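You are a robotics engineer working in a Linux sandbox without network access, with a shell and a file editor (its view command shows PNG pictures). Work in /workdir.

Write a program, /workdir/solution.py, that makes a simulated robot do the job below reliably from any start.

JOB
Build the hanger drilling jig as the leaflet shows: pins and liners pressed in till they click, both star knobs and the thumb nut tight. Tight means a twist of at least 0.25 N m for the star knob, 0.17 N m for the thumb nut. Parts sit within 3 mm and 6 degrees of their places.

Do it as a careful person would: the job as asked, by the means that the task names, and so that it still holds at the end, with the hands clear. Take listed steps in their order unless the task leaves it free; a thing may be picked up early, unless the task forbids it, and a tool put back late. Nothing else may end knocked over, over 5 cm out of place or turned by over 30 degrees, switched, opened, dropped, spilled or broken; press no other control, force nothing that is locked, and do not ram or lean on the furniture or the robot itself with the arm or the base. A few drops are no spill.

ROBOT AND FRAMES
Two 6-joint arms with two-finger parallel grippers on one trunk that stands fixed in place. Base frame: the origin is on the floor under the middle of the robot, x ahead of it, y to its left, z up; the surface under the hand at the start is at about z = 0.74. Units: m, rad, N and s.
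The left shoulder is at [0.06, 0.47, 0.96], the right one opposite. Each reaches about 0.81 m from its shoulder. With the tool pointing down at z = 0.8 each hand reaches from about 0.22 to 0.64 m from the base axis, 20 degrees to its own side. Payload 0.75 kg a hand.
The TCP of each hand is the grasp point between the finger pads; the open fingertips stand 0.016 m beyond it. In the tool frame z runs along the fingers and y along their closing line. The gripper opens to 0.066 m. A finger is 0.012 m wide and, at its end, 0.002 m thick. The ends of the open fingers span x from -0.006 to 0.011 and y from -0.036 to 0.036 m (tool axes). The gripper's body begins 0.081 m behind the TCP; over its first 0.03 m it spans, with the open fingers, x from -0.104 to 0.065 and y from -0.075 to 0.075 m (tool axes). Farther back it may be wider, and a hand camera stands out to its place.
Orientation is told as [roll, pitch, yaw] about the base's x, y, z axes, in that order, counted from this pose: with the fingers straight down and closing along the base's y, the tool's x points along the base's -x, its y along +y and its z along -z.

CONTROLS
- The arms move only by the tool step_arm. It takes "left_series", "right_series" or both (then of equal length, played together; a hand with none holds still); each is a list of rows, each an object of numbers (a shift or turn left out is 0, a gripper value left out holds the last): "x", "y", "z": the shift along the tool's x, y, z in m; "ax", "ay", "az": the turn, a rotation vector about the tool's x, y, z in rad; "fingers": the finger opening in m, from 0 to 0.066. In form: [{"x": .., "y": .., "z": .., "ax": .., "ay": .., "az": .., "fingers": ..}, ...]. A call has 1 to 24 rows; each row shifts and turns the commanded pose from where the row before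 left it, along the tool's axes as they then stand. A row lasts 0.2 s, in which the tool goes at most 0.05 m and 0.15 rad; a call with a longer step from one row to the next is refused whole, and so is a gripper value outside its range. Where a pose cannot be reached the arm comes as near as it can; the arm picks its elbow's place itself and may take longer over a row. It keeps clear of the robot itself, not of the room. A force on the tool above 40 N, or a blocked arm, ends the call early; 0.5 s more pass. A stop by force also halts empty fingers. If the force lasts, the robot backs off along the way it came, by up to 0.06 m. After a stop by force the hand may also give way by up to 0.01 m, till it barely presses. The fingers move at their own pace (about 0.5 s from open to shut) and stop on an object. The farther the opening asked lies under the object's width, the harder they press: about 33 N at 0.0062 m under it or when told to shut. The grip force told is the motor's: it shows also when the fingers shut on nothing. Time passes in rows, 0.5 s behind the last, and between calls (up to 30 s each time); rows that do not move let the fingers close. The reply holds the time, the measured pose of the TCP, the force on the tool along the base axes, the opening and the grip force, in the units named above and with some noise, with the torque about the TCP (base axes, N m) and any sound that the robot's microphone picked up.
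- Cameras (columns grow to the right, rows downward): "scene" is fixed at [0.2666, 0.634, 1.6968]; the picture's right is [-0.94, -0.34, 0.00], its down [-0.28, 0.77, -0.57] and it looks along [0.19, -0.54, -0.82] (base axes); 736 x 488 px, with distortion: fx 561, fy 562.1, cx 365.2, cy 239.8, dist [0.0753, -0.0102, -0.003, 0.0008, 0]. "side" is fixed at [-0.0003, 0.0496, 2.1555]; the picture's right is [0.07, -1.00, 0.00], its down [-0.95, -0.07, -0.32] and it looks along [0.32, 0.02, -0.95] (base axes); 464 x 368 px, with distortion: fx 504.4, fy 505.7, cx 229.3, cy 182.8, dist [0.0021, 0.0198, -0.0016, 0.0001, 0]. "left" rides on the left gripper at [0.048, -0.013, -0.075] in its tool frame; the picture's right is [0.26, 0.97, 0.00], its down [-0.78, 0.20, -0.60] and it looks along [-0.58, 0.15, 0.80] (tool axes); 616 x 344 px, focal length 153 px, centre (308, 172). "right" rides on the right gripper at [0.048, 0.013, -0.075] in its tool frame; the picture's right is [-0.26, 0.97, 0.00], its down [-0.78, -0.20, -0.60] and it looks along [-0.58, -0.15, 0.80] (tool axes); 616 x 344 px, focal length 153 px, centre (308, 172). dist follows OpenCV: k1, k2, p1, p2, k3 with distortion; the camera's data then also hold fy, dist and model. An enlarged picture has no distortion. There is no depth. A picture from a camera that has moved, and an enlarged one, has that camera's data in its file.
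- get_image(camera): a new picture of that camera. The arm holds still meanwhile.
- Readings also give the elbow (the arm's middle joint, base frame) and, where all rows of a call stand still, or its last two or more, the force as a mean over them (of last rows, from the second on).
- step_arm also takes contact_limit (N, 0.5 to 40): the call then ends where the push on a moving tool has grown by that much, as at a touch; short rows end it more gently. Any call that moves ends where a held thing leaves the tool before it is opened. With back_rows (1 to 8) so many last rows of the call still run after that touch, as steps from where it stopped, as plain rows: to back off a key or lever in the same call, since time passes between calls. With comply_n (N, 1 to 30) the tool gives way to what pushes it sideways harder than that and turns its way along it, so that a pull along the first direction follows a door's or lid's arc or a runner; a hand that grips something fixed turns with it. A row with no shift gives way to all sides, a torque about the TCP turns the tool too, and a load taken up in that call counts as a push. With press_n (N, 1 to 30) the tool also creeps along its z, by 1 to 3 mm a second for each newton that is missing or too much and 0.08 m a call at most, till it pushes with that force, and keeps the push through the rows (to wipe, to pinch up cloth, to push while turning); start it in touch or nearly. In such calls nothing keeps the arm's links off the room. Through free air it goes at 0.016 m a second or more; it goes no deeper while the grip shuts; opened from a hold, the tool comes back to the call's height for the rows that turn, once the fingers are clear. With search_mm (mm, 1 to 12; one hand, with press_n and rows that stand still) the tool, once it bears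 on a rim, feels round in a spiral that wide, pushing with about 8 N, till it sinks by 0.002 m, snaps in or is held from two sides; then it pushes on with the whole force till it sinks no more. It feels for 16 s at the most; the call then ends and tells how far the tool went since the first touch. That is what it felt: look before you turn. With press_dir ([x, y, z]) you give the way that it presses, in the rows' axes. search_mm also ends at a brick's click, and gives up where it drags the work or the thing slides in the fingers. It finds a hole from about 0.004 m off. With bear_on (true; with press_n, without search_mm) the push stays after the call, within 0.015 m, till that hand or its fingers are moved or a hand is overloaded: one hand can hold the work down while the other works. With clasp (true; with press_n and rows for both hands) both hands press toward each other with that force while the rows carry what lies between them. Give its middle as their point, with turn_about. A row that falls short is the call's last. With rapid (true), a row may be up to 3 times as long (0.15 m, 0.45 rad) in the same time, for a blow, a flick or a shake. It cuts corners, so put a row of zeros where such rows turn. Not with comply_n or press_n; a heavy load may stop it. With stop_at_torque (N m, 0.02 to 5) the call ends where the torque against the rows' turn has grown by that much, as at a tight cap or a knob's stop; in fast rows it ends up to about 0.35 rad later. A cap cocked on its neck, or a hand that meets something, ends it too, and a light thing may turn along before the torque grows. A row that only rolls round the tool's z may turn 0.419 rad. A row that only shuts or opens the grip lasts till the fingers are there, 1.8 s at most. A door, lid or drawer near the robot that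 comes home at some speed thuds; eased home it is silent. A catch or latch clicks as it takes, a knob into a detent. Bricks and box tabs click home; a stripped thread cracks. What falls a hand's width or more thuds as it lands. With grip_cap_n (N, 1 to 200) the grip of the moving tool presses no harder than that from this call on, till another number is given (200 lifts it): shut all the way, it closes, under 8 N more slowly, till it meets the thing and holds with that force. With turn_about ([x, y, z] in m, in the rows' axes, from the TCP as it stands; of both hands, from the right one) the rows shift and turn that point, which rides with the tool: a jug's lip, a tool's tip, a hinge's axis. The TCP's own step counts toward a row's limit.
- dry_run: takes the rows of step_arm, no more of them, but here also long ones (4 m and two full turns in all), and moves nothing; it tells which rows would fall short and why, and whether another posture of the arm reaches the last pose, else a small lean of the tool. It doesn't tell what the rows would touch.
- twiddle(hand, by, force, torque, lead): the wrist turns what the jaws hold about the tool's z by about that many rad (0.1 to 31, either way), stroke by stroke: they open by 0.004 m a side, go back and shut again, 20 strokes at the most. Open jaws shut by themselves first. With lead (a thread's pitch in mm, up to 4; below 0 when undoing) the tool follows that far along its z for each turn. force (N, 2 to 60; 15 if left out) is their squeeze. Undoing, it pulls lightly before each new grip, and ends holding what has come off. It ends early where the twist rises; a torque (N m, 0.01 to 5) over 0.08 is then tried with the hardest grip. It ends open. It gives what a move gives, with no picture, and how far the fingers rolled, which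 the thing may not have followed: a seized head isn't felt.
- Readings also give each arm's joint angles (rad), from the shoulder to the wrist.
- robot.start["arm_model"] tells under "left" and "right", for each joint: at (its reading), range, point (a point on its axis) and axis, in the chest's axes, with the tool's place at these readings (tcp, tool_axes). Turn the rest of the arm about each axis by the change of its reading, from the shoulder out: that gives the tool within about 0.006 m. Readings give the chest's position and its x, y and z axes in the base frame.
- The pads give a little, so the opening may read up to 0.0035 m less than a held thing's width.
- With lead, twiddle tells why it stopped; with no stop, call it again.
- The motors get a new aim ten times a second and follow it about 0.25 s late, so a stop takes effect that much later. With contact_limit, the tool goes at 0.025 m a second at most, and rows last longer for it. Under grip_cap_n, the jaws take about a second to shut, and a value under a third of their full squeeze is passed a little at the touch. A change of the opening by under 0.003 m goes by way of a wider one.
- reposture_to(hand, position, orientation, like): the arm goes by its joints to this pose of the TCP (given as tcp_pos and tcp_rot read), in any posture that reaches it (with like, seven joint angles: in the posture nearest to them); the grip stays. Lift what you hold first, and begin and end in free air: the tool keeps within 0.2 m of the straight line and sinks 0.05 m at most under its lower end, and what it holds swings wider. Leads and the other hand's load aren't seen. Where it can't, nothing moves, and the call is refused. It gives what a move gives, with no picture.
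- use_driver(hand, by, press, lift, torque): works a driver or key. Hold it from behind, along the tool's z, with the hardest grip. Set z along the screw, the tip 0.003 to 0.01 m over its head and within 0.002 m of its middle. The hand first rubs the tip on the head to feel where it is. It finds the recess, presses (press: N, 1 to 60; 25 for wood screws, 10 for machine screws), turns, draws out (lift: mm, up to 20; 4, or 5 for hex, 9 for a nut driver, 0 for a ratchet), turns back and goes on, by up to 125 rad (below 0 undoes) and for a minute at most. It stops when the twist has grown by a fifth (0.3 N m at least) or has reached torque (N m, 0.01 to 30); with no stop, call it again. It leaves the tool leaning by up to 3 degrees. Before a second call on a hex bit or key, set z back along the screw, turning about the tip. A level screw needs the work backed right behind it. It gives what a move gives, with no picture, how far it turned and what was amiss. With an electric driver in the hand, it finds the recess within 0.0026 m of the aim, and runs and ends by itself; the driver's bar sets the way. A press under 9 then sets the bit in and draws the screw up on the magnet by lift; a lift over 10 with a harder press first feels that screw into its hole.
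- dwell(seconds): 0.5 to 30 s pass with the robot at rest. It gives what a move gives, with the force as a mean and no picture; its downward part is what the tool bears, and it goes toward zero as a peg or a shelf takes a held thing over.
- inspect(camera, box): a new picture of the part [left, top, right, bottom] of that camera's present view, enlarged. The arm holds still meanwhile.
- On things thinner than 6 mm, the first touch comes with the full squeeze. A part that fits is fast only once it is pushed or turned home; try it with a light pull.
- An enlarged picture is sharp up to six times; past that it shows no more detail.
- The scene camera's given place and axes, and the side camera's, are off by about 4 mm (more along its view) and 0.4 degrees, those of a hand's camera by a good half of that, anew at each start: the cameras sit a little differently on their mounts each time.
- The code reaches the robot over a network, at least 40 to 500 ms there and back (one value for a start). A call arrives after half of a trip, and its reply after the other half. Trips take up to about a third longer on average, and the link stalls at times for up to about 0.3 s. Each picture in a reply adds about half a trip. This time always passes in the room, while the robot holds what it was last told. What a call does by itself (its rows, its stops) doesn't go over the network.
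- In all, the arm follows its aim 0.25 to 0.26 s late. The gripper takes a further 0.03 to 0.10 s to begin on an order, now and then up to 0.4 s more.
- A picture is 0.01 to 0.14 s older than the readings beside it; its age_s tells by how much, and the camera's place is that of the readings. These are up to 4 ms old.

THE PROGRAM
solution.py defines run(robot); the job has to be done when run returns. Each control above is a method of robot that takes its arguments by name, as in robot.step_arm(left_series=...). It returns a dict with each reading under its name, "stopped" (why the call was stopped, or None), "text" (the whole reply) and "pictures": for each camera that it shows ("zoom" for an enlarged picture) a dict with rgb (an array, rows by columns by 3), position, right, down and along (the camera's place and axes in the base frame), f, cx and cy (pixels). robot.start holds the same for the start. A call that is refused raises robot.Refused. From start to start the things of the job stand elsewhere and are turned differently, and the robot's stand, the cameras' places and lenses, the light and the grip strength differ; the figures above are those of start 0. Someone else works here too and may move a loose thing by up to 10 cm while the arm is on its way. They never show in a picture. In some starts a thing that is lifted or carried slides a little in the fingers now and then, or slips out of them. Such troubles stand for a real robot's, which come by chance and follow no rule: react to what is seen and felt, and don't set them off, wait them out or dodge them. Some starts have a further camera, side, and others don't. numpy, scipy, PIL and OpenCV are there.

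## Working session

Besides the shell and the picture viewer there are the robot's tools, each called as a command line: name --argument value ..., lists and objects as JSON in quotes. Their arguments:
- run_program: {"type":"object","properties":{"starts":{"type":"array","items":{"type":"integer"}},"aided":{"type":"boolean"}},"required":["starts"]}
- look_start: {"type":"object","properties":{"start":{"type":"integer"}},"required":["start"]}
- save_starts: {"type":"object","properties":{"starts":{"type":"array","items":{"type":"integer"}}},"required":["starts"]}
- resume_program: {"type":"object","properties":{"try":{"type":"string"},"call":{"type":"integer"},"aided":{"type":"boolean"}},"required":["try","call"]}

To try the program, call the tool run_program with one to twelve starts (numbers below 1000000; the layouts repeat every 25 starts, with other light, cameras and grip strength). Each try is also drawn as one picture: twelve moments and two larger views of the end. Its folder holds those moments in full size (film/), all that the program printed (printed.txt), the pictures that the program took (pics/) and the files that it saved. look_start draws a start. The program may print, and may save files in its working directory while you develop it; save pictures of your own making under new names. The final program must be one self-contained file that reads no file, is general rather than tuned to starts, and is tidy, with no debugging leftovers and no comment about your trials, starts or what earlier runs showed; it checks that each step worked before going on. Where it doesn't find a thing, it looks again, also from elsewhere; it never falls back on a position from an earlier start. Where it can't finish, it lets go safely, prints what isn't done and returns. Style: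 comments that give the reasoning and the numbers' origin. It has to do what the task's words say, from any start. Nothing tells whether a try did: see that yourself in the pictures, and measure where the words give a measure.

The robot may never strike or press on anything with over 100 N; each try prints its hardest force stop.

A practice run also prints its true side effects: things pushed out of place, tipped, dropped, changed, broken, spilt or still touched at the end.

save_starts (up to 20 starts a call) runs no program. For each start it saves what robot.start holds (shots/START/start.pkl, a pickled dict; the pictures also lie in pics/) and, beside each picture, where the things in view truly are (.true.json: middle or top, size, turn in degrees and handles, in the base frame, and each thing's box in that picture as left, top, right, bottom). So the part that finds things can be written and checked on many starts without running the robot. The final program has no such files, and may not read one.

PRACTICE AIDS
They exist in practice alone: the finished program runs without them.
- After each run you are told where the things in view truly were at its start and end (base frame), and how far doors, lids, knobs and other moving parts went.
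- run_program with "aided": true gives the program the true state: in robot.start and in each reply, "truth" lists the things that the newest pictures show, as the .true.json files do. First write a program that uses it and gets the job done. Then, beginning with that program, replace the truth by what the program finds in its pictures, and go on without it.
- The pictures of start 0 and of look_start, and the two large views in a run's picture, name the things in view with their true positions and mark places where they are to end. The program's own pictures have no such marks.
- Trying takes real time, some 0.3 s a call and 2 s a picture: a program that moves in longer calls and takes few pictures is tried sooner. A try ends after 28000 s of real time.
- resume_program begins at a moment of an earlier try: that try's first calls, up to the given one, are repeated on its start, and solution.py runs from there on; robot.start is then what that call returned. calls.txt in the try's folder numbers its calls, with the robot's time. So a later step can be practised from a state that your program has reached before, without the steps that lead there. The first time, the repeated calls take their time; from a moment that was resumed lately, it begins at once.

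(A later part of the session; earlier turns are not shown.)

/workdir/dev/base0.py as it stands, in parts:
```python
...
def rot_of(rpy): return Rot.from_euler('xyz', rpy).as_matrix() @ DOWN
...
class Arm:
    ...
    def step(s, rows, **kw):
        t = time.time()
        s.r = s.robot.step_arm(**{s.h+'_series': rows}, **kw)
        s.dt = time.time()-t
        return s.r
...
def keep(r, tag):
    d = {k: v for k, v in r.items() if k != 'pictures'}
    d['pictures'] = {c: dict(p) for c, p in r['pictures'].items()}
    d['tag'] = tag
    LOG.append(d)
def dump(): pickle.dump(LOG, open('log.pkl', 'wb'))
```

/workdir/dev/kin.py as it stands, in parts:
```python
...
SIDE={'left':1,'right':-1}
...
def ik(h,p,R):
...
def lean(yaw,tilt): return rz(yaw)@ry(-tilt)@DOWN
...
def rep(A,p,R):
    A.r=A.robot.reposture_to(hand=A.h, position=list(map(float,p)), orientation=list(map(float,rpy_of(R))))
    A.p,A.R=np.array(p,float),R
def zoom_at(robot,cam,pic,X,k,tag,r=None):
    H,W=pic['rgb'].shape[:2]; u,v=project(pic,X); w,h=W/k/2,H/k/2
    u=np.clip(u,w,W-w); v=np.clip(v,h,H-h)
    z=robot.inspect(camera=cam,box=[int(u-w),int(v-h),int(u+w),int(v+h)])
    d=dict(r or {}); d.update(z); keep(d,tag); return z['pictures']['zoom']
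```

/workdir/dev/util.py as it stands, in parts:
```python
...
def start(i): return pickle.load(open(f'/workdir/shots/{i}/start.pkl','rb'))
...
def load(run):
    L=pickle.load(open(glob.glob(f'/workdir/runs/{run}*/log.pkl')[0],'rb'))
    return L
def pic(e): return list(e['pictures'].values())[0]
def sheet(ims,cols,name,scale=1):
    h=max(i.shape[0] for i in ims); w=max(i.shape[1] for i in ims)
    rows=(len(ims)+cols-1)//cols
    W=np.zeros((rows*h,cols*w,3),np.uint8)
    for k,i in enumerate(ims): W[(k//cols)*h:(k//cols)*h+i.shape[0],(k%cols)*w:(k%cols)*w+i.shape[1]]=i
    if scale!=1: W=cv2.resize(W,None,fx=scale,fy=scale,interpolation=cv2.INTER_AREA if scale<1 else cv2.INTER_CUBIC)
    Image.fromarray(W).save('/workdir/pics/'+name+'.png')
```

View /workdir/pics/close.png

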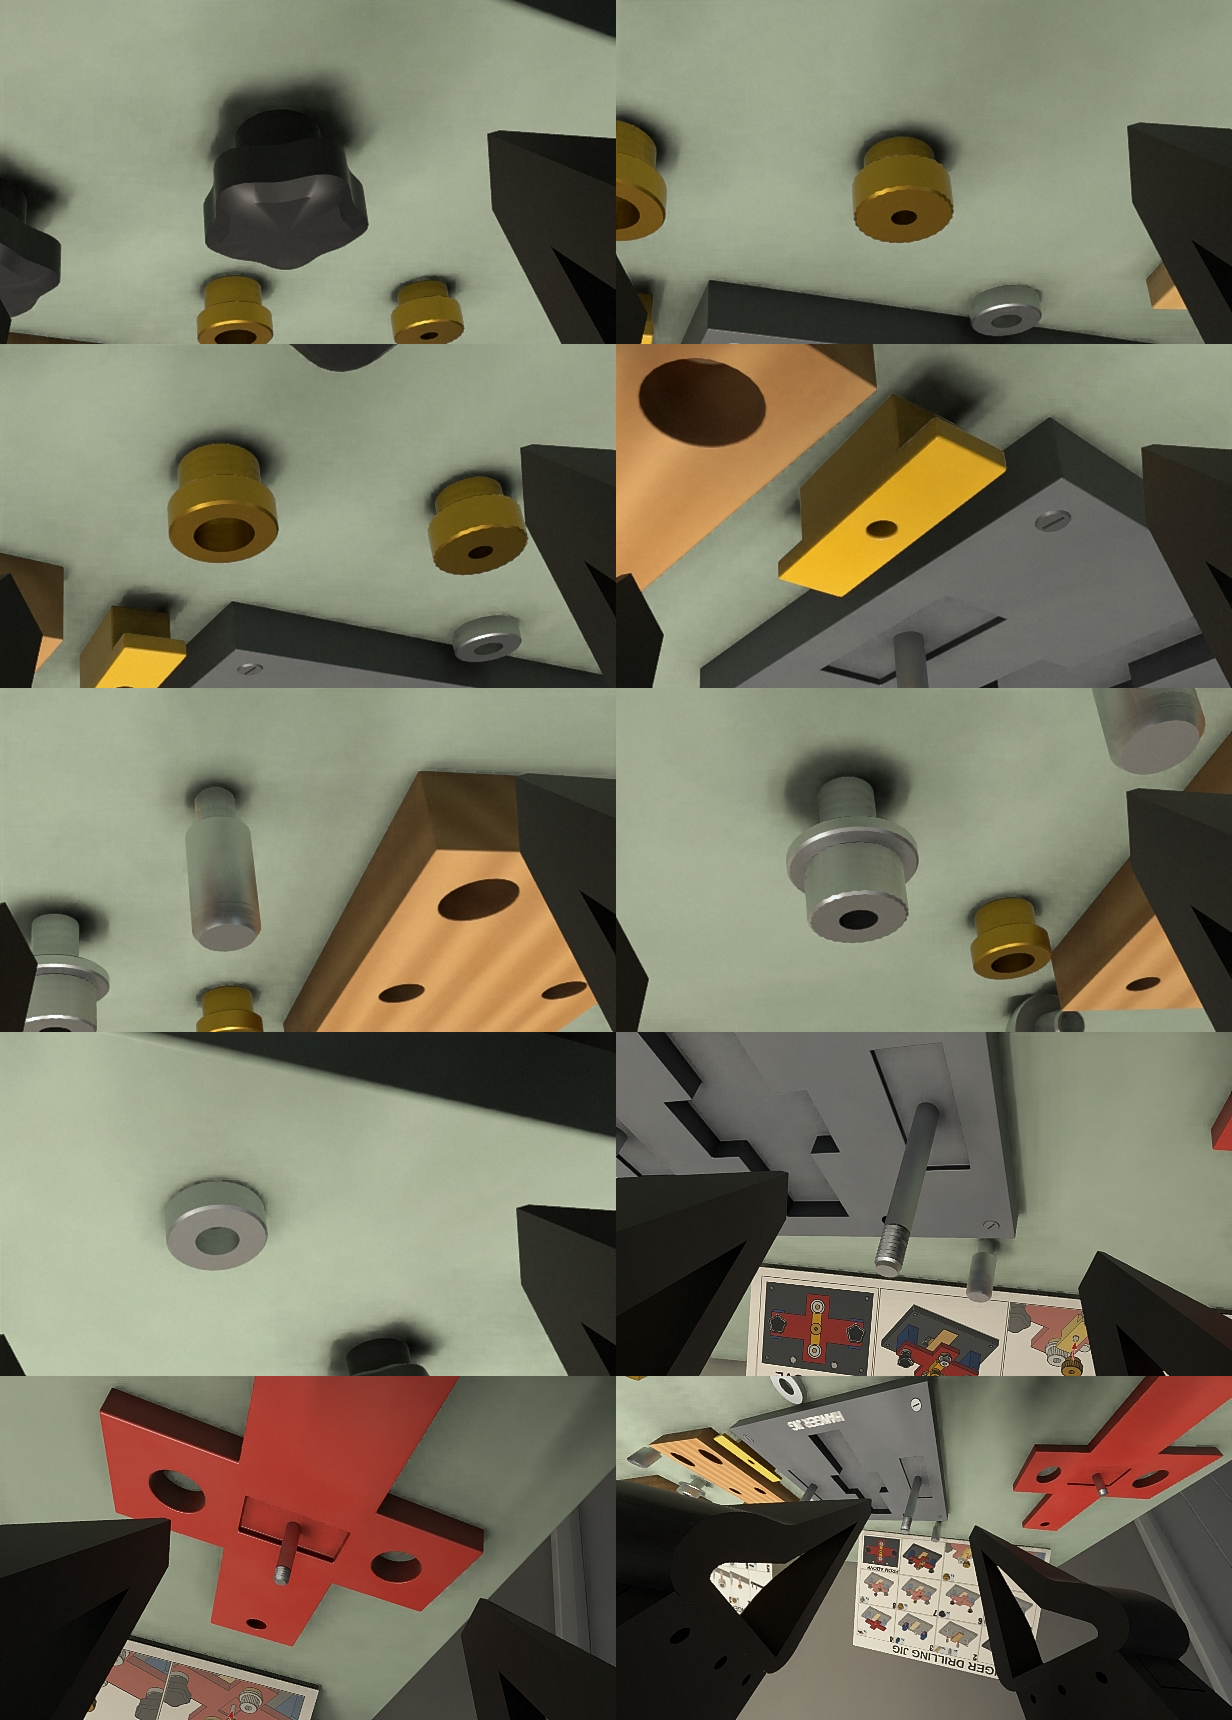

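```bash
cd /workdir; python3 - <<'EOF'
import sys; sys.path.insert(0,'dev')
from util import *
L=load('008'); D={e['tag']:pic(e) for e in L}
sheet([D[k]['rgb'] for k in ['scene_base','side_base','scene_far','side_plate']],2,'close')
EOF
```

```text
(no output)
```

View /workdir/pics/close.png

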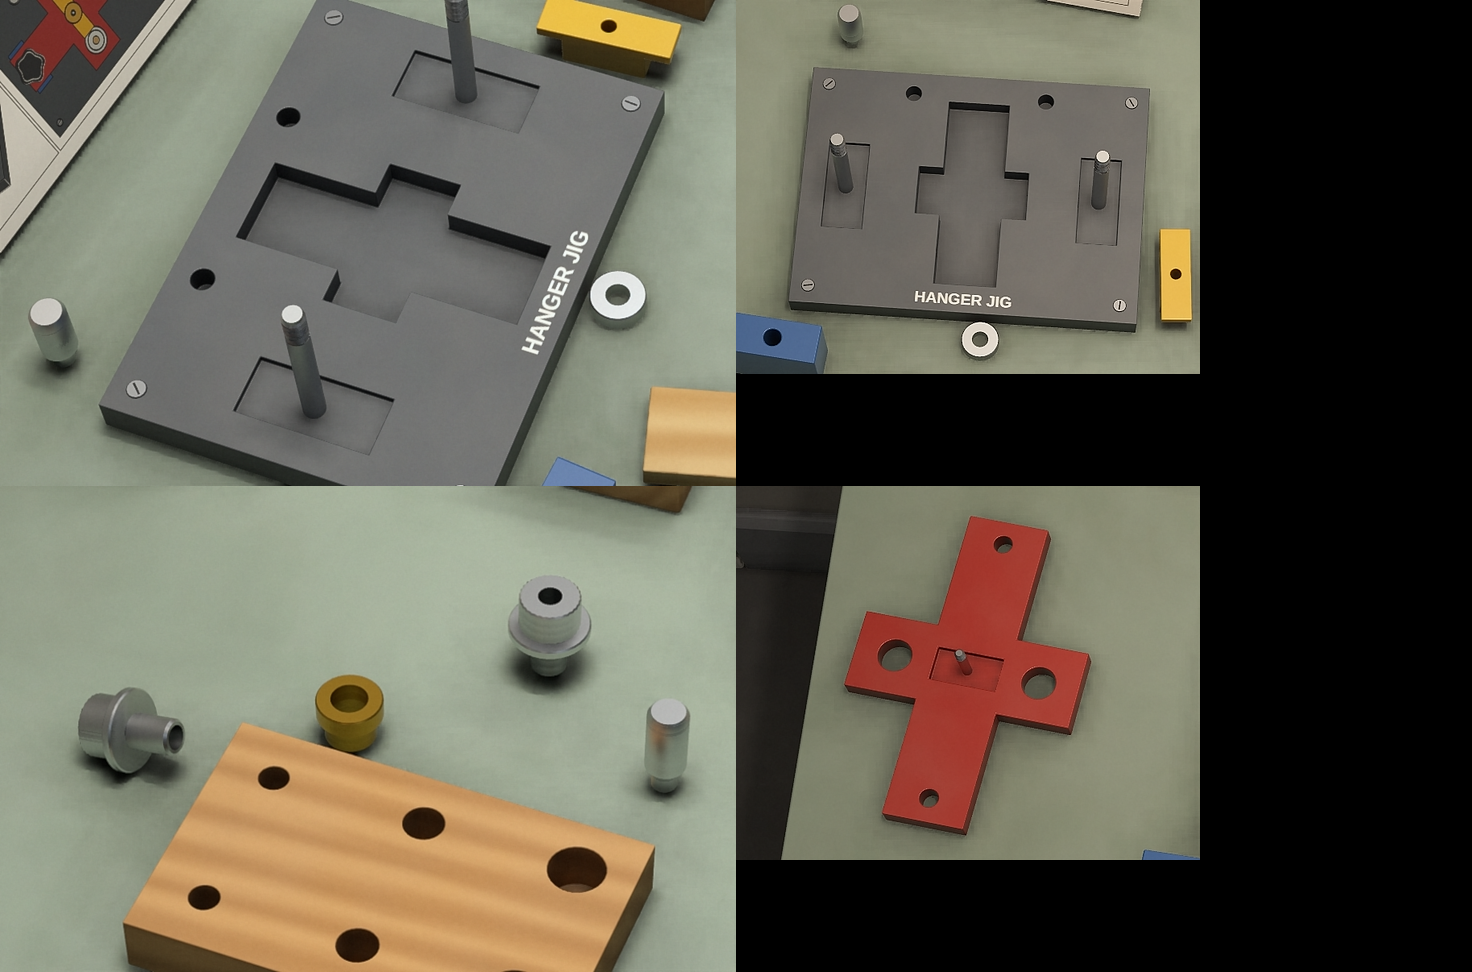

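```bash
cd /workdir; cat >> dev/util.py <<'EOF'
def ray(p,uv):
    return np.array(p['along'])+np.array(p['right'])*(uv[0]-p['cx'])/p['f']+np.array(p['down'])*(uv[1]-p['cy'])/p['f']
def back(p,uv,z):
    d=ray(p,uv); o=np.array(p['position']); return o+d*(z-o[2])/d[2]
def tri(p1,u1,p2,u2):
    A=np.zeros((3,3)); b=np.zeros(3)
    for p,u in((p1,u1),(p2,u2)):
        d=ray(p,u); d/=np.linalg.norm(d); M=np.eye(3)-np.outer(d,d); A+=M; b+=M@np.array(p['position'])
    return np.linalg.solve(A,b)
EOF
python3 - <<'EOF'
import sys; sys.path.insert(0,'dev')
from util import *
L=load('008'); D={e['tag']:pic(e) for e in L}
p=D['side_base']; z=0.758
pts=dict(c1=(814,67),c2=(1150,89),c3=(1136,324),c4=(789,302),h1=(914,93.5),h2=(1046,102),s1=(829,83.5),s2=(1131.5,103.5),s3=(1119.5,305.5),s4=(807.5,285),p1=(949,101),p2=(1010,105),p3=(996,287),p4=(934,283),n1=(919,166),n2=(1029,173),n3=(1026,220),n4=(915,213),r1=(827,141),r2=(870,144),r3=(864,229),r4=(821,226),r5=(1081,157),r7=(1117,245))
Q={k:back(p,(u-736,v),z) for k,(u,v) in pts.items()}
c=np.mean([Q[k] for k in('c1','c2','c3','c4')],0); print(c)
for k in Q: print(k,np.round((Q[k]-c)*1e3,1)[:2],end='; ')
s=D['scene_base']
print()
for k,a,b in(('h1',(202,279),(914,93.5)),('tip',(292,314),(836.5,139.5)),('foot',(313,407),(844,186)),('scr',(136,389),(829,83.5)),('washer',(618,294),(980,339)),('keeper',(609,26),(1175.5,273.5)),('pin',(46,310),(848,11))):
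    print(k,np.round((tri(s,a,p,(b[0]-736,b[1]))-c)*1e3,1))
p=D['side_plate']; z=0.75
pts=dict(a=(970,517),b=(1048,531),c=(966,829),d=(883,814),e=(868,612),f=(1089,654),g=(1071,728),h=(846,686),h1=(1003,544.5),h2=(929,798),l1=(895,655),l2=(1038.5,683),r1=(938,646),r2=(1004,659),r3=(996,692),r4=(929,679))
Q={k:back(p,(u-736,v-486),z) for k,(u,v) in pts.items()}
c=np.mean([Q[k] for k in 'abcd'],0); d=Q['h1']-Q['h2']; a=np.arctan2(d[1],d[0]); R=np.array([[np.cos(a),np.sin(a)],[-np.sin(a),np.cos(a)]])
for k in Q: print(k,np.round(R@(Q[k]-c)[:2]*1e3,1),end='; ')
EOF
```

```text
[0.57312665 0.1234019  0.758     ]
c1 [ 85.4 114.9]; c2 [  84.8 -114.9]; c3 [ -84.9 -114.4]; c4 [-85.4 114.5]; h1 [70.4 45. ]; h2 [ 70.3 -44.9]; s1 [ 73.8 103.4]; s2 [  73.2 -102.9]; s3 [ -72.8 -102.9]; s4 [-72.7 103.5]; p1 [66.5 20.9]; p2 [ 66.4 -20.7]; p3 [-65.4 -20.8]; p4 [-65.5  20.3]; n1 [17.4 37.2]; n2 [ 17.4 -37. ]; n3 [-16.6 -37.3]; n4 [-16.7  37. ]; r1 [ 31.3 100.7]; r2 [31.1 71.5]; r3 [-30.5  69.9]; r4 [-30.4  98.7]; r5 [ 31.5 -71.1]; r7 [-30.3 -98.9]; 
h1 [62.9 44.4 10.1]
tip [-6.6 84.4 84.7]
foot [-7.4 85.2 10.2]
scr [ 65.9 102.3  10.4]
washer [-106.1  -12.7    3.1]
keeper [ -56.6 -137.4   16.3]
pin [108.6  91.6  34. ]
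a [99.7 25.6]; b [100.1 -24.2]; c [-99.5 -26.1]; d [-100.3   24.8]; e [24.8 69.7]; f [ 24.9 -69.6]; g [-24.3 -71. ]; h [-25.1  69.3]; h1 [85.6  0.7]; h2 [-85.    0.7]; l1 [ 0.5 45.8]; l2 [  0.2 -44.4]; r1 [11.5 21.8]; r2 [ 11.3 -19.8]; r3 [-10.7 -20.7]; r4 [-10.6  21.3]; 
```

```bash
cd /workdir; cat dev/base0.py dev/kin.py > solution.py; cat >> solution.py <<'EOF'
def run(robot):
    L = Arm(robot, 'left'); Rr = Arm(robot, 'right')
    keep(robot.start,'start')
    rng=np.random.default_rng(1)
    T=robot.start['truth']
    rep(Rr,[0.2,-0.6,1.05], lean(0,0)); rep(L,[0.2,0.6,1.05], lean(0,0))
    for cam in('scene','side'):
        r=robot.get_image(camera=cam); keep(r,cam); pic=r['pictures'][cam]
        zoom_at(robot,cam,pic,[.55,.05,.76],2.2,cam+'_base')
    pl=[t for t in T if t['name']=='guide plate'][0]['centre']
    B=np.array([0.55,pl[1]-0.25,0.76])
    for A in (L,Rr):
        s=SIDE[A.h]; n=0
        while n<22:
            yaw=-s*rng.uniform(-0.5,1.3); tilt=rng.uniform(-0.15,0.7); z=rng.uniform(0.90,1.02)
            back=(z+0.04-0.76)*np.tan(tilt+0.2)-0.05+rng.uniform(-.03,.03)
            p=B-back*np.array([np.cos(yaw),np.sin(yaw),0])+rng.uniform(-.04,.04,3); p[2]=z
            R=lean(yaw,tilt); q=ik(A.h,p,R)
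            if q is None or q[2]<0.55 or p[0]<0.22 or abs(q[3])>1.4 or q[4]<0.3 or back>0.3: continue
            try: rep(A,p,R)
            except robot.Refused as e: print(e); continue
            n+=1
            A.r=robot.dwell(seconds=0.5); A.r['cmd']=(p,R)
            r=robot.inspect(camera=A.h,box=[154,0,462,172]); keep({**A.r,**r},A.h)
        rep(A,[0.2,0.6*s,1.05], lean(0,0))
    dump()
EOF
```

```text
(no output)
```

run_program --starts '[2,8]' --aided true

```text
start 2: the program ran to its end; ended at 138 s after 140 calls; force stops 0; side effects: none; picture: runs/009_start2/film.png
truly, at the start (base frame, m): backing strip middle [0.324, 0.209, 0.746], turned 70.0 degrees; guide plate middle [0.532, 0.259, 0.758], turned -15.0 degrees; riser block middle [0.297, 0.369, 0.764], turned -29.0 degrees; thick washer middle [0.324, -0.042, 0.744], turned 168.0 degrees; drill bushing middle [0.336, 0.109, 0.758], turned 138.0 degrees; riser block middle [0.32, 0.285, 0.764], turned -82.0 degrees; thick washer middle [0.317, -0.207, 0.744], turned -135.0 degrees; drill bushing middle [0.331, -0.272, 0.758], turned 37.0 degrees; keeper bar middle [0.398, -0.076, 0.751], turned -11.0 degrees; stop pin middle [0.382, 0.136, 0.76], turned 83.0 degrees; star knob middle [0.514, -0.273, 0.754], turned -38.0 degrees; brass liner middle [0.4, -0.178, 0.75], turned -135.0 degrees; stop pin middle [0.483, -0.071, 0.76], turned 0.0 degrees; star knob middle [0.317, 0.017, 0.754], turned 98.0 degrees; brass liner middle [0.371, 0.005, 0.75], turned -107.0 degrees; thumb nut middle [0.324, -0.131, 0.749], turned 83.0 degrees
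truly, at the end (base frame, m): backing strip middle [0.324, 0.209, 0.746], turned 70.0 degrees; guide plate middle [0.532, 0.259, 0.758], turned -15.0 degrees; riser block middle [0.297, 0.369, 0.764], turned -29.0 degrees; thick washer middle [0.324, -0.042, 0.744], turned 168.0 degrees; drill bushing middle [0.336, 0.109, 0.758], turned 138.0 degrees; riser block middle [0.32, 0.285, 0.764], turned -82.0 degrees; thick washer middle [0.317, -0.207, 0.744], turned -135.0 degrees; drill bushing middle [0.331, -0.272, 0.758], turned 37.0 degrees; keeper bar middle [0.398, -0.076, 0.751], turned -11.0 degrees; stop pin middle [0.382, 0.136, 0.76], turned 83.0 degrees; star knob middle [0.514, -0.273, 0.754], turned -38.0 degrees; brass liner middle [0.4, -0.178, 0.75], turned -135.0 degrees; stop pin middle [0.483, -0.071, 0.76], turned 0.0 degrees; star knob middle [0.317, 0.017, 0.754], turned 98.0 degrees; brass liner middle [0.371, 0.005, 0.75], turned -107.0 degrees; thumb nut middle [0.324, -0.131, 0.749], turned 83.0 degrees

start 8: the program ran to its end; ended at 184 s after 140 calls; force stops 0; side effects: none; picture: runs/009_start8/film.png
truly, at the start (base frame, m): backing strip middle [0.311, 0.166, 0.746], turned 23.0 degrees; guide plate middle [0.529, 0.213, 0.758], turned -24.0 degrees; riser block middle [0.501, 0.351, 0.764], turned -80.0 degrees; thick washer middle [0.518, -0.344, 0.744], turned -49.0 degrees; drill bushing middle [0.59, -0.338, 0.758], turned 174.0 degrees; riser block middle [0.316, 0.332, 0.764], turned -156.0 degrees; thick washer middle [0.289, -0.146, 0.744], turned 174.0 degrees; drill bushing middle [0.31, -0.261, 0.758], turned -100.0 degrees; keeper bar middle [0.356, -0.026, 0.751], turned -173.0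 degrees; stop pin middle [0.491, 0.011, 0.766], turned -176.0 degrees; star knob middle [0.415, -0.32, 0.754], turned 124.0 degrees; brass liner middle [0.603, -0.282, 0.75], turned -94.0 degrees; stop pin middle [0.421, 0.032, 0.76], turned -64.0 degrees; star knob middle [0.706, -0.309, 0.754], turned -150.0 degrees; brass liner middle [0.439, -0.111, 0.75], turned -43.0 degrees; thumb nut middle [0.39, -0.138, 0.749], turned 15.0 degrees
truly, at the end (base frame, m): backing strip middle [0.311, 0.166, 0.746], turned 23.0 degrees; guide plate middle [0.529, 0.213, 0.758], turned -24.0 degrees; riser block middle [0.501, 0.351, 0.764], turned -80.0 degrees; thick washer middle [0.518, -0.344, 0.744], turned -49.0 degrees; drill bushing middle [0.59, -0.338, 0.758], turned 174.0 degrees; riser block middle [0.316, 0.332, 0.764], turned -156.0 degrees; thick washer middle [0.289, -0.146, 0.744], turned 174.0 degrees; drill bushing middle [0.31, -0.261, 0.758], turned -100.0 degrees; keeper bar middle [0.356, -0.026, 0.751], turned -173.0 degrees; stop pin middle [0.491, 0.011, 0.766], turned -176.0 degrees; star knob middle [0.415, -0.32, 0.754], turned 124.0 degrees; brass liner middle [0.603, -0.282, 0.75], turned -94.0 degrees; stop pin middle [0.421, 0.032, 0.76], turned -64.0 degrees; star knob middle [0.706, -0.309, 0.754], turned -150.0 degrees; brass liner middle [0.439, -0.111, 0.75], turned -43.0 degrees; thumb nut middle [0.39, -0.138, 0.749], turned 15.0 degrees
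```

```bash
cd /workdir; ls runs; cat > dev/vis.py <<'EOF'
MM = 1e-3
class Box:
    def __init__(s, lx, ly, z0, z1, x=0, y=0):
        s.c = np.array([x, y, (z0+z1)/2])*MM; s.h = np.array([lx, ly, z1-z0])*MM/2
    def depth(s, X): return (s.h-np.abs(X-s.c)).min(-1)
    def creases(s):
        for k in range(3):
            a, b = np.eye(3)[[(k+1) % 3, (k+2) % 3]]; t = np.eye(3)[k]
            n = int(s.h[k]/MM+1.3); u = ((np.arange(n)+.5)/n*2-1)*s.h[k]
            for i in (-1, 1):
                for j in (-1, 1):
                    P = s.c+(i*a+j*b)*s.h+np.outer(u, t)
                    yield P, np.tile(t, (n, 1)), np.tile(a, (n, 1)), np.tile(b, (n, 1))
    def limbs(s, eye): return []
class Lathe:
    def __init__(s, profile, x=0, y=0, lobe=0):
        s.r, s.z = np.array(profile, float).T*MM; s.c = np.array([x, y, 0])*MM; s.lobe = lobe*MM
    def depth(s, X):
        d = X-s.c; r = np.interp(d[..., 2], s.z, s.r)
        if s.lobe: r = r+s.lobe*np.cos(5*np.arctan2(d[..., 1], d[..., 0]))
        return np.minimum(r-np.hypot(d[..., 0], d[..., 1]), np.minimum(d[..., 2]-s.z[0], s.z[-1]-d[..., 2]))
    def creases(s):
        for r, z in zip(s.r, s.z):
            n = 12*int(r/MM/3+1.6); a = np.arange(n)*2*np.pi/n
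            e = np.c_[np.cos(a), np.sin(a), 0*a]; t = np.c_[-np.sin(a), np.cos(a), 0*a]
            rr = r+s.lobe*np.cos(5*a); t = t*rr[:, None]-e*(5*s.lobe*np.sin(5*a))[:, None]
            yield s.c+e*rr[:, None]+[0, 0, z], t/np.linalg.norm(t, axis=1)[:, None], e, np.tile([0, 0, 1.], (n, 1))
    def limbs(s, eye):
        d = eye-s.c; out = []
        for r, r2, z, z2 in zip(s.r, s.r[1:], s.z, s.z[1:]):
            if r != r2 or s.lobe or np.hypot(d[0], d[1]) <= r: continue
            n = int((z2-z)/MM/1.5+.8); zs = z+(z2-z)*(np.arange(n)+.5)/n
            for sg in (-1, 1):
                a = np.arctan2(d[1], d[0])+sg*np.arccos(r/np.hypot(d[0], d[1]))
                out.append(s.c+np.c_[np.full(n, r*np.cos(a)), np.full(n, r*np.sin(a)), zs])
        return out
class Shape:
    def __init__(s, bodies, cuts=(), posts=()):
        s.bodies, s.cuts, s.posts = bodies, cuts, posts
        P, T, A, B = (np.vstack(v) for v in zip(*[c for b in (*bodies, *cuts, *posts) for c in b.creases()]))
        e = 0.3*MM
        q = np.array([s.depth(P+e*(i*A+j*B)) > 0 for i, j in ((1, 1.1), (-1, 1.1), (-1, -1.1), (1, -1.1))])
        n = q.sum(0)
        s.ok = (n > 0) & (n < 4)
        flat = (n == 2)
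        # flat neighbourhoods are no creases, but chamfers are
        q2 = np.array([s.depth(P+e*(i*A+j*B)) > 0 for i, j in ((1, .3), (-1, .3), (-1, -.3), (1, -.3), (.3, 1), (-.3, 1), (-.3, -1), (.3, -1))])
        s.ok = (q2.sum(0) != 4) & (q2.sum(0) > 0) & (q2.sum(0) < 8)
        s.allP, s.allT = P, T
        s.P, s.T = P[s.ok], T[s.ok]
        s.lo, s.hi = P.min(0), P.max(0)
    def depth(s, X):
        d = np.max([b.depth(X) for b in s.bodies], 0)
        for b in s.cuts: d = np.minimum(d, -b.depth(X))
        for b in s.posts: d = np.maximum(d, b.depth(X))
        return d
    def edges(s, eye):
        limbs = [p for b in (*s.bodies, *s.posts) for p in b.limbs(eye)]
        P = np.vstack([s.P, *limbs])
        return P, np.vstack([s.T, np.tile([0, 0, 1.], (len(P)-len(s.P), 1))])
    def hides(s, P, eye):
        """Which of the points P lie behind this shape, seen from eye."""
        d = eye-P; far = np.linalg.norm(d, axis=1); d = d/far[:, None]+1e-9
        a, b = (s.lo-P)/d, (s.hi-P)/d
        t0 = np.maximum(np.minimum(a, b).max(1), 0); t1 = np.minimum(np.maximum(a, b).min(1), far)
        out = np.zeros(len(P), bool); k = t1 > t0
        t = t0[k, None]+(t1-t0)[k, None]*np.linspace(0.1, 1, 24)**2
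        out[k] = (s.depth(P[k, None]+t[..., None]*d[k, None]) > 0.12*MM).any(1)
        return out
def pose(p=(0, 0, 0), R=None):
    T = np.eye(4); T[:3, 3] = p
    if R is not None: T[:3, :3] = R
    return T
def apply(T, X): return X@T[:3, :3].T+T[:3, 3]
inv = np.linalg.inv
def nudge(T, d): return pose(T[:3, 3]+d[:3], Rot.from_rotvec(d[3:]).as_matrix()@T[:3, :3])
def gap(A, B): return np.r_[A[:3, 3]-B[:3, 3], Rot.from_matrix(A[:3, :3]@B[:3, :3].T).as_rotvec()]
class View:
    def __init__(s, pic):
        s.rgb = pic['rgb']; s.f = pic['f']; s.c = np.array([pic['cx'], pic['cy']])-0.5
        U, _, V = np.linalg.svd(np.array([pic['right'], pic['down'], pic['along']]).T)
        s.T = pose(pic['position'], U@V)
        s.img = cv2.GaussianBlur(np.log(s.rgb.astype(np.float32)+25), (0, 0), 0.8)
        s.size = np.array(s.rgb.shape[1::-1])
    def px(s, X):
        c = (X-s.T[:3, 3])@s.T[:3, :3]
        return s.f*c[..., :2]/np.maximum(c[..., 2:], 1e-3)+s.c
    def holds(s, uv, m=2): return ((uv > m) & (uv < s.size-1-m)).all(-1)
def outline(view, shape, T, others=(), most=500):
    eye = view.T[:3, 3]; le = apply(inv(T), eye)
    P, D = shape.edges(le)
    k = view.holds(view.px(apply(T, P))); P, D = P[k], D[k]
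    k = ~shape.hides(P, le); P, D = P[k], D[k]
    for o, To in others:
        k = ~o.hides(apply(inv(To)@T, P), apply(inv(To), eye)); P, D = P[k], D[k]
    return P, D
def normals(view, X, D):
    uv = view.px(X); t = view.px(X+D*1e-4)-uv
    t /= np.linalg.norm(t, axis=1)[:, None]+1e-9
    return uv, t, np.c_[-t[:, 1], t[:, 0]]
def profiles(view, uv, t, n, reach):
    """Edge strength (0..1) and sub-pixel place along each normal."""
    d = np.arange(-reach-2, reach+3)
    v = 0
    for k in (-1.5, 0, 1.5):
        m = ((uv+k*t)[:, None]+d[:, None]*n[:, None]).astype(np.float32)
        v = v+cv2.remap(view.img, m[..., 0], m[..., 1], cv2.INTER_LINEAR, borderMode=cv2.BORDER_REPLICATE)/3
    g = (v[:, 2:]-v[:, :-2])/2
    grey = g.mean(-1); g = np.sqrt(grey**2+4*((g-grey[..., None])**2).sum(-1))
    a, b, c = g[:, :-2], g[:, 1:-1], g[:, 2:]
    peak = (b > a) & (b >= c)
    where = d[2:-2]+np.where(peak, (a-c)/(2*(a-2*b+c)-1e-9), 0)
    return peak*b**2/(b**2+0.025**2), where
def fit(view, shape, T, sigma, others=(), reach=(24, 8, 4), out=None):
    T0 = T; prior = np.diag(np.asarray(sigma, float)**-2)
    for L in reach:
        P, D = outline(view, shape, T, others)
        if len(P) < 12: return T, 0, prior
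        X = apply(T, P); uv, t, n = normals(view, X, D@T[:3, :3].T)
        J = np.stack([((view.px(apply(nudge(T, e*1e-5), P))-uv)*n).sum(1)/1e-5 for e in np.eye(6)], 1)
        s, where = profiles(view, uv, t, n, L)
        d = np.zeros(6); d0 = gap(T, T0)
        for sg in np.geomspace(L/2, max(L/10, .8), 10):
            r = where-(J@d)[:, None]; w = s*np.exp(-r**2/(2*sg**2))
            ws = w.sum(1); r = (w*r).sum(1)/(ws+1e-9); c = ws/(ws+0.3)/sg**2/4
            H = (J.T*c)@J+prior
            d = d+np.linalg.solve(H, J.T@(c*r)-prior@(d+d0))
        T = nudge(T, d)
    r = where-(J@d)[:, None]
    hit = (s*np.exp(-r**2/(2*1.2**2))).max(1)
    if out is not None: out.update(P=P, D=D, hit=hit, res=(w*r).sum(1)/(w.sum(1)+1e-9), n=n)
    return T, hit.mean(), H
def cyl(d, z0, z1, x=0, y=0): return Lathe([(d/2, z0), (d/2, z1)], x, y)
def make_base(lx=170, ly=230, h=18, pl=131.5, pw=41.5, pz=6, nl=34, nw=74, rl=61.5, rw=27.5, rz=15, sy=85, sd=10, sz=92.5, hx=70, hy=45, hd=11, sc=9):
    return Shape([Box(lx, ly, 0, h)]+[cyl(sc, h-1, h+.6, i*73, j*103) for i in (-1, 1) for j in (-1, 1)],
        [Box(pl, pw, pz, 30), Box(nl, nw, pz, 30)]+[b for j in (-1, 1) for b in (Box(rl, rw, rz, 30, 0, j*sy), cyl(hd, 3, 30, hx, j*hy))],
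        [Lathe([(sd/2, 10), (sd/2, sz-1), (sd/2-1, sz)], 0, j*sy) for j in (-1, 1)])
EOF
cat > dev/head.py <<'EOF'
import sys; sys.path.insert(0,'/workdir/dev')
from util import *
import time
exec(open('/workdir/dev/base0.py').read()); exec(open('/workdir/dev/kin.py').read()); exec(open('/workdir/dev/vis.py').read())
np.set_printoptions(precision=2,suppress=True,linewidth=200)
def draw(view,shape,T,others=(),img=None,col=(255,0,255),k=1):
    img=cv2.resize(view.rgb,None,fx=k,fy=k,interpolation=cv2.INTER_CUBIC) if img is None else img
    P,D=outline(view,shape,T,others)
    for u,v in (view.px(apply(T,P))+.5)*k-.5:
        img[int(round(v)),int(round(u))]=col
        if k>1: img[int(round(v))+1,int(round(u))]=col; img[int(round(v)),int(round(u))+1]=col
    return img
EOF
cat > /tmp/a.py <<'EOF'
exec(open('/workdir/dev/head.py').read())
L=load('008'); D={e['tag']:pic(e) for e in L}
B=make_base(); ims=[]
for k in('scene_base','side_base','stud'):
    v=View(D[k]); t=time.time()
    T,sc,H=fit(v,B,pose([.573,.123,.74]),[.01]*3+[.03]*3,reach=(40,20,8,4))
    print(k,T[:3,3]*1e3,np.degrees(Rot.from_matrix(T[:3,:3]).as_rotvec()),sc,time.time()-t,len(B.P))
    ims.append(draw(v,B,T))
sheet(ims,2,'close')
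EOF
python3 /tmp/a.py
```

```text
002_start0
003_start0
004_start0
005_start0
006_start0
007_start0
008_start0
009_start2
009_start8
scene_base [565.47 120.09 743.79] [-0.32  0.25  0.01] 0.877238022395677 0.16617560386657715 1648
side_base [574.11 123.38 738.3 ] [-0.15 -0.26 -0.09] 0.8345652694640027 0.1695115566253662 1648
stud [568.57 117.53 740.86] [ 1.93 -1.37  0.86] 0.4043817190793839 0.09626245498657227 1648
```

View /workdir/pics/close.png

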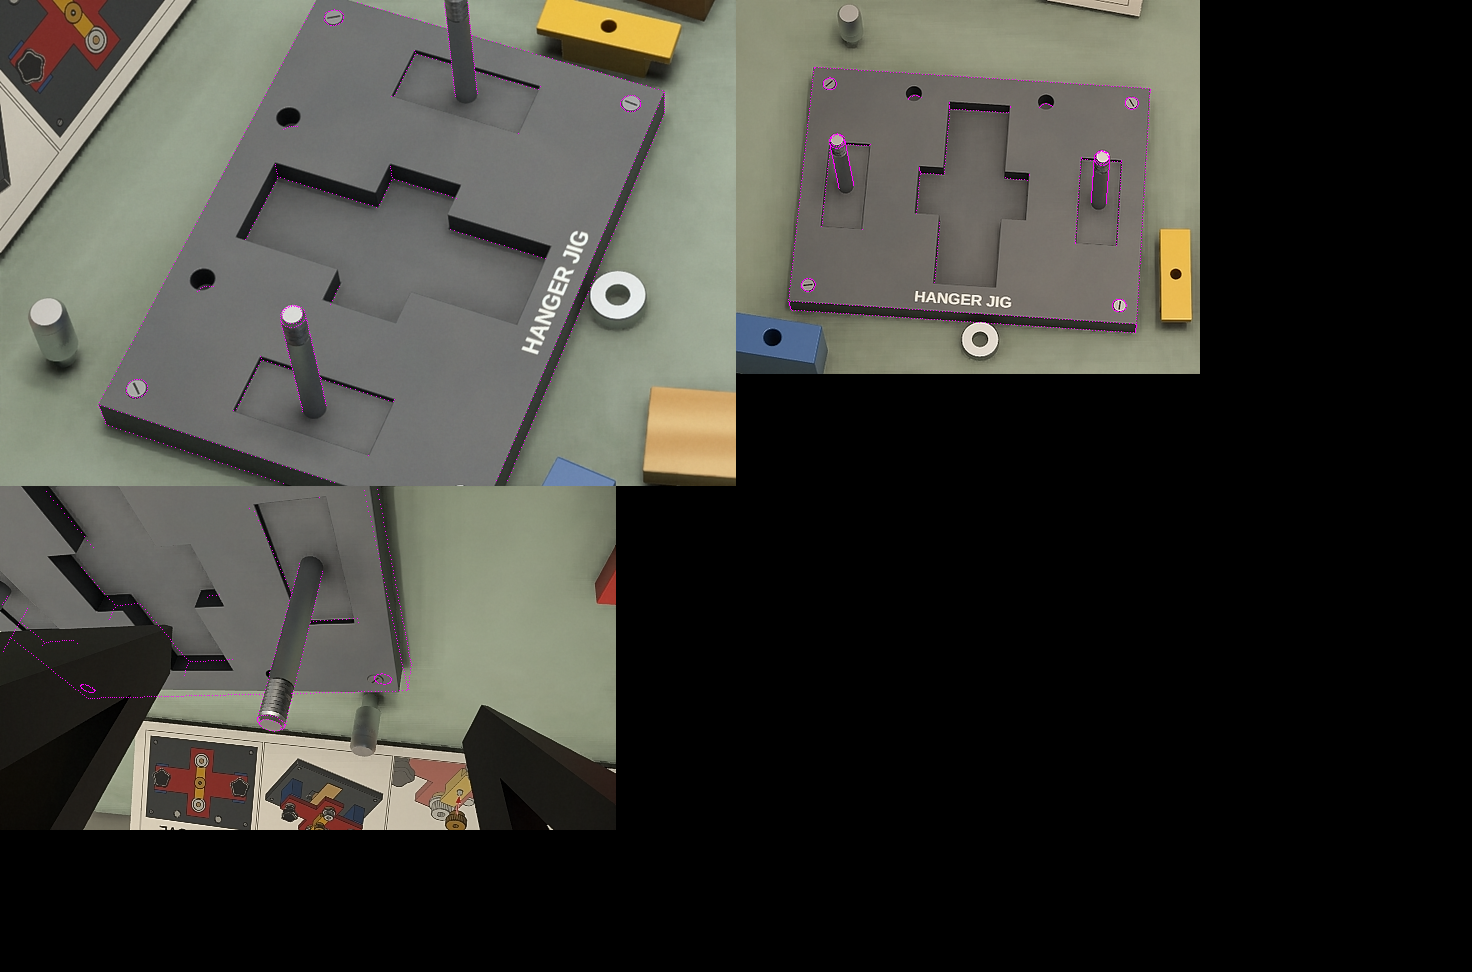

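```bash
cd /workdir; python3 - <<'EOF'
import sys; sys.path.insert(0,'dev')
from util import *
L=load('004'); D={e['tag']:pic(e) for e in L}
g=lambda a:(255*(a/255.)**0.5).astype(np.uint8)
sheet([cv2.resize(g(D[k]['rgb']),None,fx=1.25,fy=1.25) for k in 'aebcd']+[g(D['f']['rgb'])[0:430]],2,'close')
EOF
```

```text
(no output)
```

View /workdir/pics/close.png

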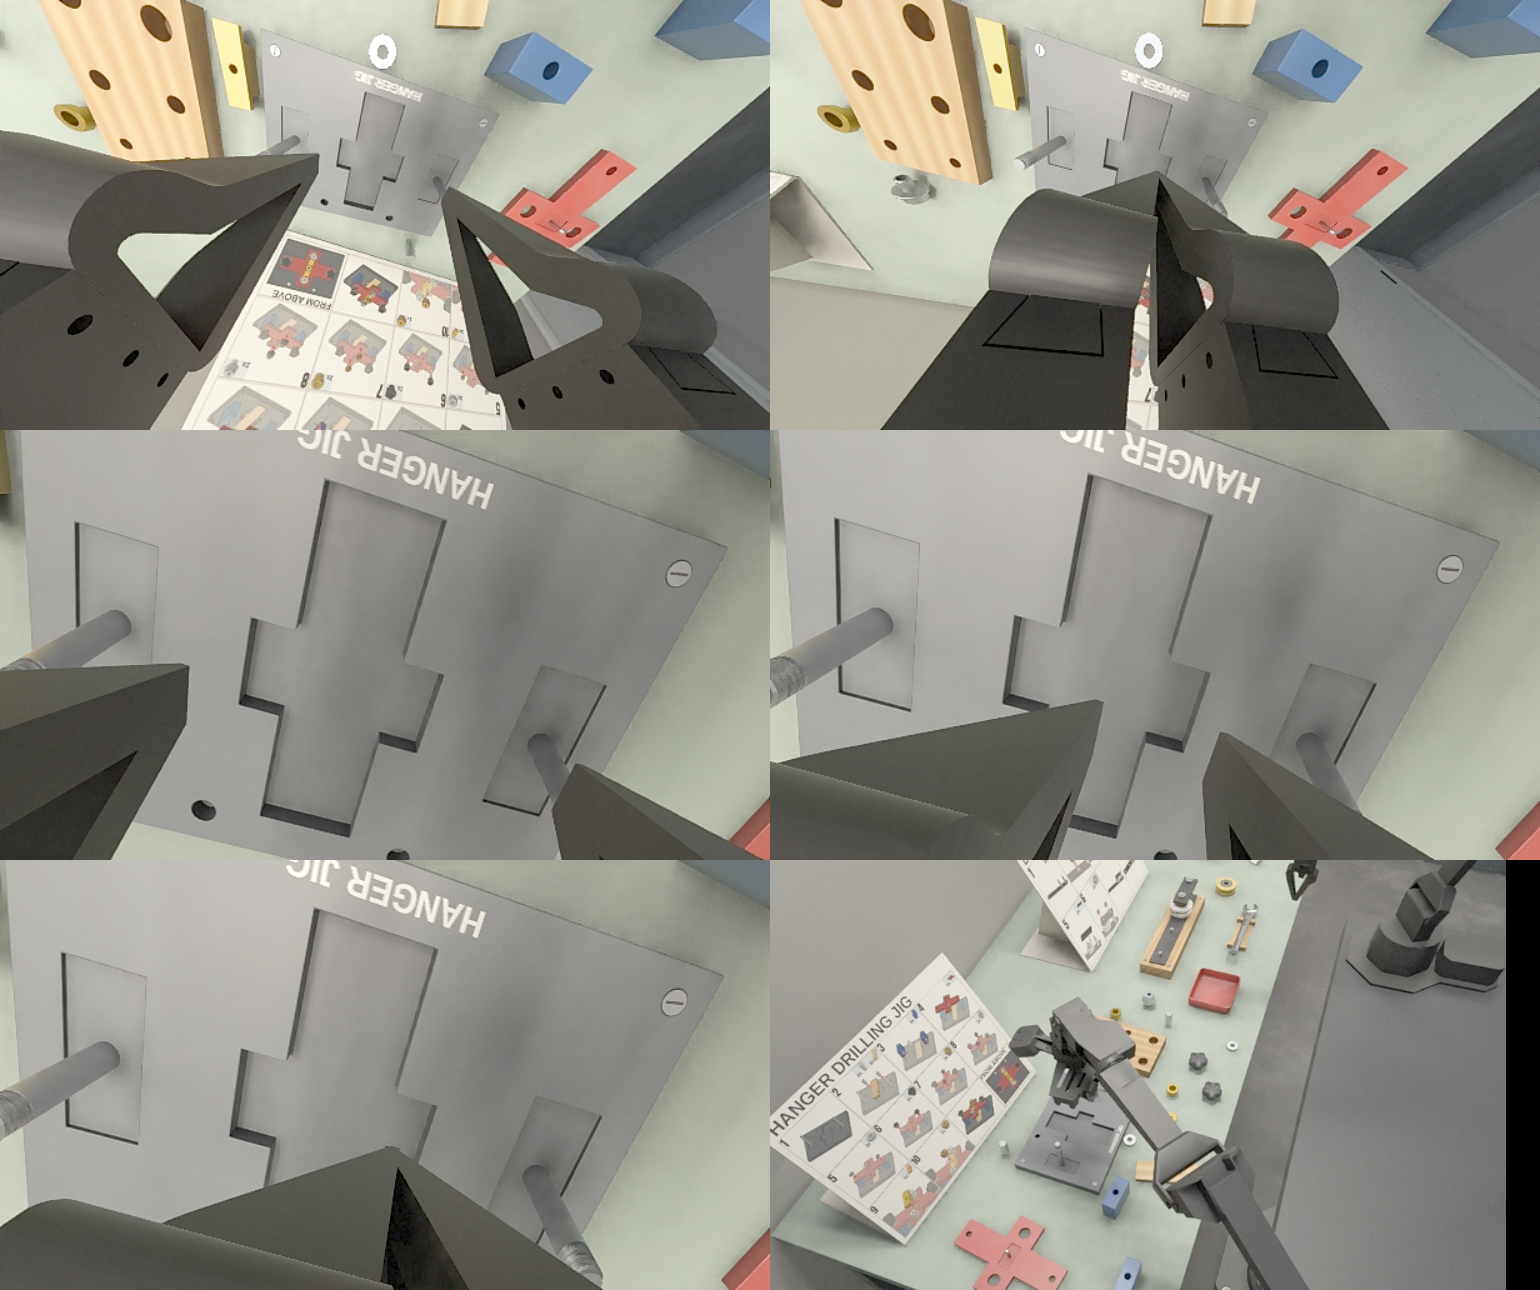

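```bash
cd /workdir; cat > /tmp/a.py <<'EOF'
exec(open('/workdir/dev/head.py').read())
L=load('004'); D={e['tag']:pic(e) for e in L}
s=L[0]; T=pose(s['left_tcp_pos'],rot_of(s['left_tcp_rot'])); C=inv(T)@View(s['pictures']['left']).T
print(C*[1,1,1,1e3]); T=pose(s['right_tcp_pos'],rot_of(s['right_tcp_rot'])); print(inv(T)@View(s['pictures']['right']).T*[1,1,1,1e3])
def P(k,dy):
    p=dict(D[k]); p['position']=C[:3,3]+[0,dy,0]; p['right'],p['down'],p['along']=C[:3,:3].T; return p
for n,sg,a,b in(('L tip1',-1,(188,236),(332,272)),('L tip2',-1,(187,292),(327,332)),('R tip1',1,(577,334),(452,302)),('R tip2',1,(553,382),(432,357))):
    print(n,tri(P('b',-sg*.033),np.array(a)/1.25,P('c',-sg*.00995),np.array(b)/1.25)*1e3)
for n,sg,a,b in(('L base',-1,(207,366),(372,312)),('R base',1,(488,390),(385,375)),('R hole',1,(607,377),(439,359)),('R knuck',1,(716,330),(568,295))):
    print(n,tri(P('a',-sg*.033),np.array(a)/1.25,P('e',0),np.array(b)/1.25)*1e3)
EOF
python3 /tmp/a.py
cat dev/base0.py dev/kin.py > solution.py; cat >> solution.py <<'EOF'
def run(robot):
    L = Arm(robot, 'left'); Rr = Arm(robot, 'right')
    keep(robot.start,'start')
    pic=robot.start['pictures']['scene']
    P=np.array([0.42,0.05,1.0])
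    rep(Rr,[0.3,-0.45,1.0], lean(0,0))
    rep(L,[0.42,0.2,1.0],lean(-0.3,0))
    e=np.array(pic['position'])-P; e/=np.linalg.norm(e)
    # right hand shows its profile to the scene camera
    for tag in('y','x'):
        z=np.cross(e,[0,0,1.]); z/=np.linalg.norm(z); 
        if z[0]<0: z=-z
        z=z*0.8-np.cross(z,e)*0.6*np.sign(np.cross(z,e)[2]); 
        R=np.c_[np.cross(e,z),e,z] if tag=='y' else np.c_[e,np.cross(z,e),z]
        rep(L,[0.2,0.7,1.0],lean(0.5,0))
        try: rep(Rr,[0.47,-0.1,0.95],R)
        except robot.Refused as ex: print(ex); continue
        Rr.step([{'fingers':0.03}]*3)
        p,R=Rr.pose()
        zoom_at(robot,'scene',pic,p-R[:,2]*0.08,3.5,tag,Rr.r)
        zoom_at(robot,'scene',pic,p-R[:,2]*0.04,6,tag+'6',Rr.r)
    dump()
EOF
```

```text
[[   0.26   -0.78   -0.58   47.57]
 [   0.97    0.2     0.15  -11.43]
 [  -0.     -0.6     0.8   -75.96]
 [   0.      0.      0.   1000.  ]]
[[  -0.26   -0.78   -0.58   47.13]
 [   0.97   -0.21   -0.15   11.79]
 [  -0.     -0.6     0.8   -75.35]
 [   0.      0.      0.   1000.  ]]
L tip1 [ 9.93 -0.41 13.4 ]
L tip2 [1.85 0.87 9.26]
R tip1 [ 9.86  0.3  13.22]
R tip2 [-0.11 -0.08 11.94]
L base [  1.79  -0.57 -59.33]
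R base [-20.04   6.33 -60.02]
R hole [ 14.98   5.88 -65.51]
R knuck [ 27.1   23.63 -59.87]
```

run_program --starts '[0]' --aided true

```text
start 0: the program ran to its end; ended at 15 s after 12 calls; force stops 0; side effects: none; picture: runs/010_start0/film.png
truly, at the start (base frame, m): backing strip middle [0.374, 0.149, 0.746], turned 105.0 degrees; guide plate middle [0.585, 0.393, 0.758], turned 172.0 degrees; riser block middle [0.379, 0.369, 0.764], turned -1.0 degrees; thick washer middle [0.341, -0.191, 0.744], turned -39.0 degrees; drill bushing middle [0.685, -0.151, 0.756], turned -58.0 degrees; riser block middle [0.449, 0.238, 0.764], turned -5.0 degrees; thick washer middle [0.471, 0.107, 0.744], turned -178.0 degrees; drill bushing middle [0.553, -0.25, 0.758], turned 35.0 degrees; keeper bar middle [0.521, -0.019, 0.751], turned 94.0 degrees; stop pin middle [0.686, 0.212, 0.76], turned 21.0 degrees; star knob middle [0.399, -0.116, 0.754], turned 56.0 degrees; brass liner middle [0.427, -0.03, 0.75], turned -120.0 degrees; stop pin middle [0.492, -0.205, 0.76], turned 67.0 degrees; star knob middle [0.348, -0.05, 0.754], turned -97.0 degrees; brass liner middle [0.613, -0.19, 0.75], turned -50.0 degrees; thumb nut middle [0.409, 0.038, 0.749], turned -148.0 degrees
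truly, at the end (base frame, m): backing strip middle [0.374, 0.149, 0.746], turned 105.0 degrees; guide plate middle [0.585, 0.393, 0.758], turned 172.0 degrees; riser block middle [0.379, 0.369, 0.764], turned -1.0 degrees; thick washer middle [0.341, -0.191, 0.744], turned -39.0 degrees; drill bushing middle [0.685, -0.151, 0.756], turned -58.0 degrees; riser block middle [0.449, 0.238, 0.764], turned -5.0 degrees; thick washer middle [0.471, 0.107, 0.744], turned -178.0 degrees; drill bushing middle [0.553, -0.25, 0.758], turned 35.0 degrees; keeper bar middle [0.521, -0.019, 0.751], turned 94.0 degrees; stop pin middle [0.686, 0.212, 0.76], turned 21.0 degrees; star knob middle [0.399, -0.116, 0.754], turned 56.0 degrees; brass liner middle [0.427, -0.03, 0.75], turned -120.0 degrees; stop pin middle [0.492, -0.205, 0.76], turned 67.0 degrees; star knob middle [0.348, -0.05, 0.754], turned -97.0 degrees; brass liner middle [0.613, -0.19, 0.75], turned -50.0 degrees; thumb nut middle [0.409, 0.038, 0.749], turned -148.0 degrees
```

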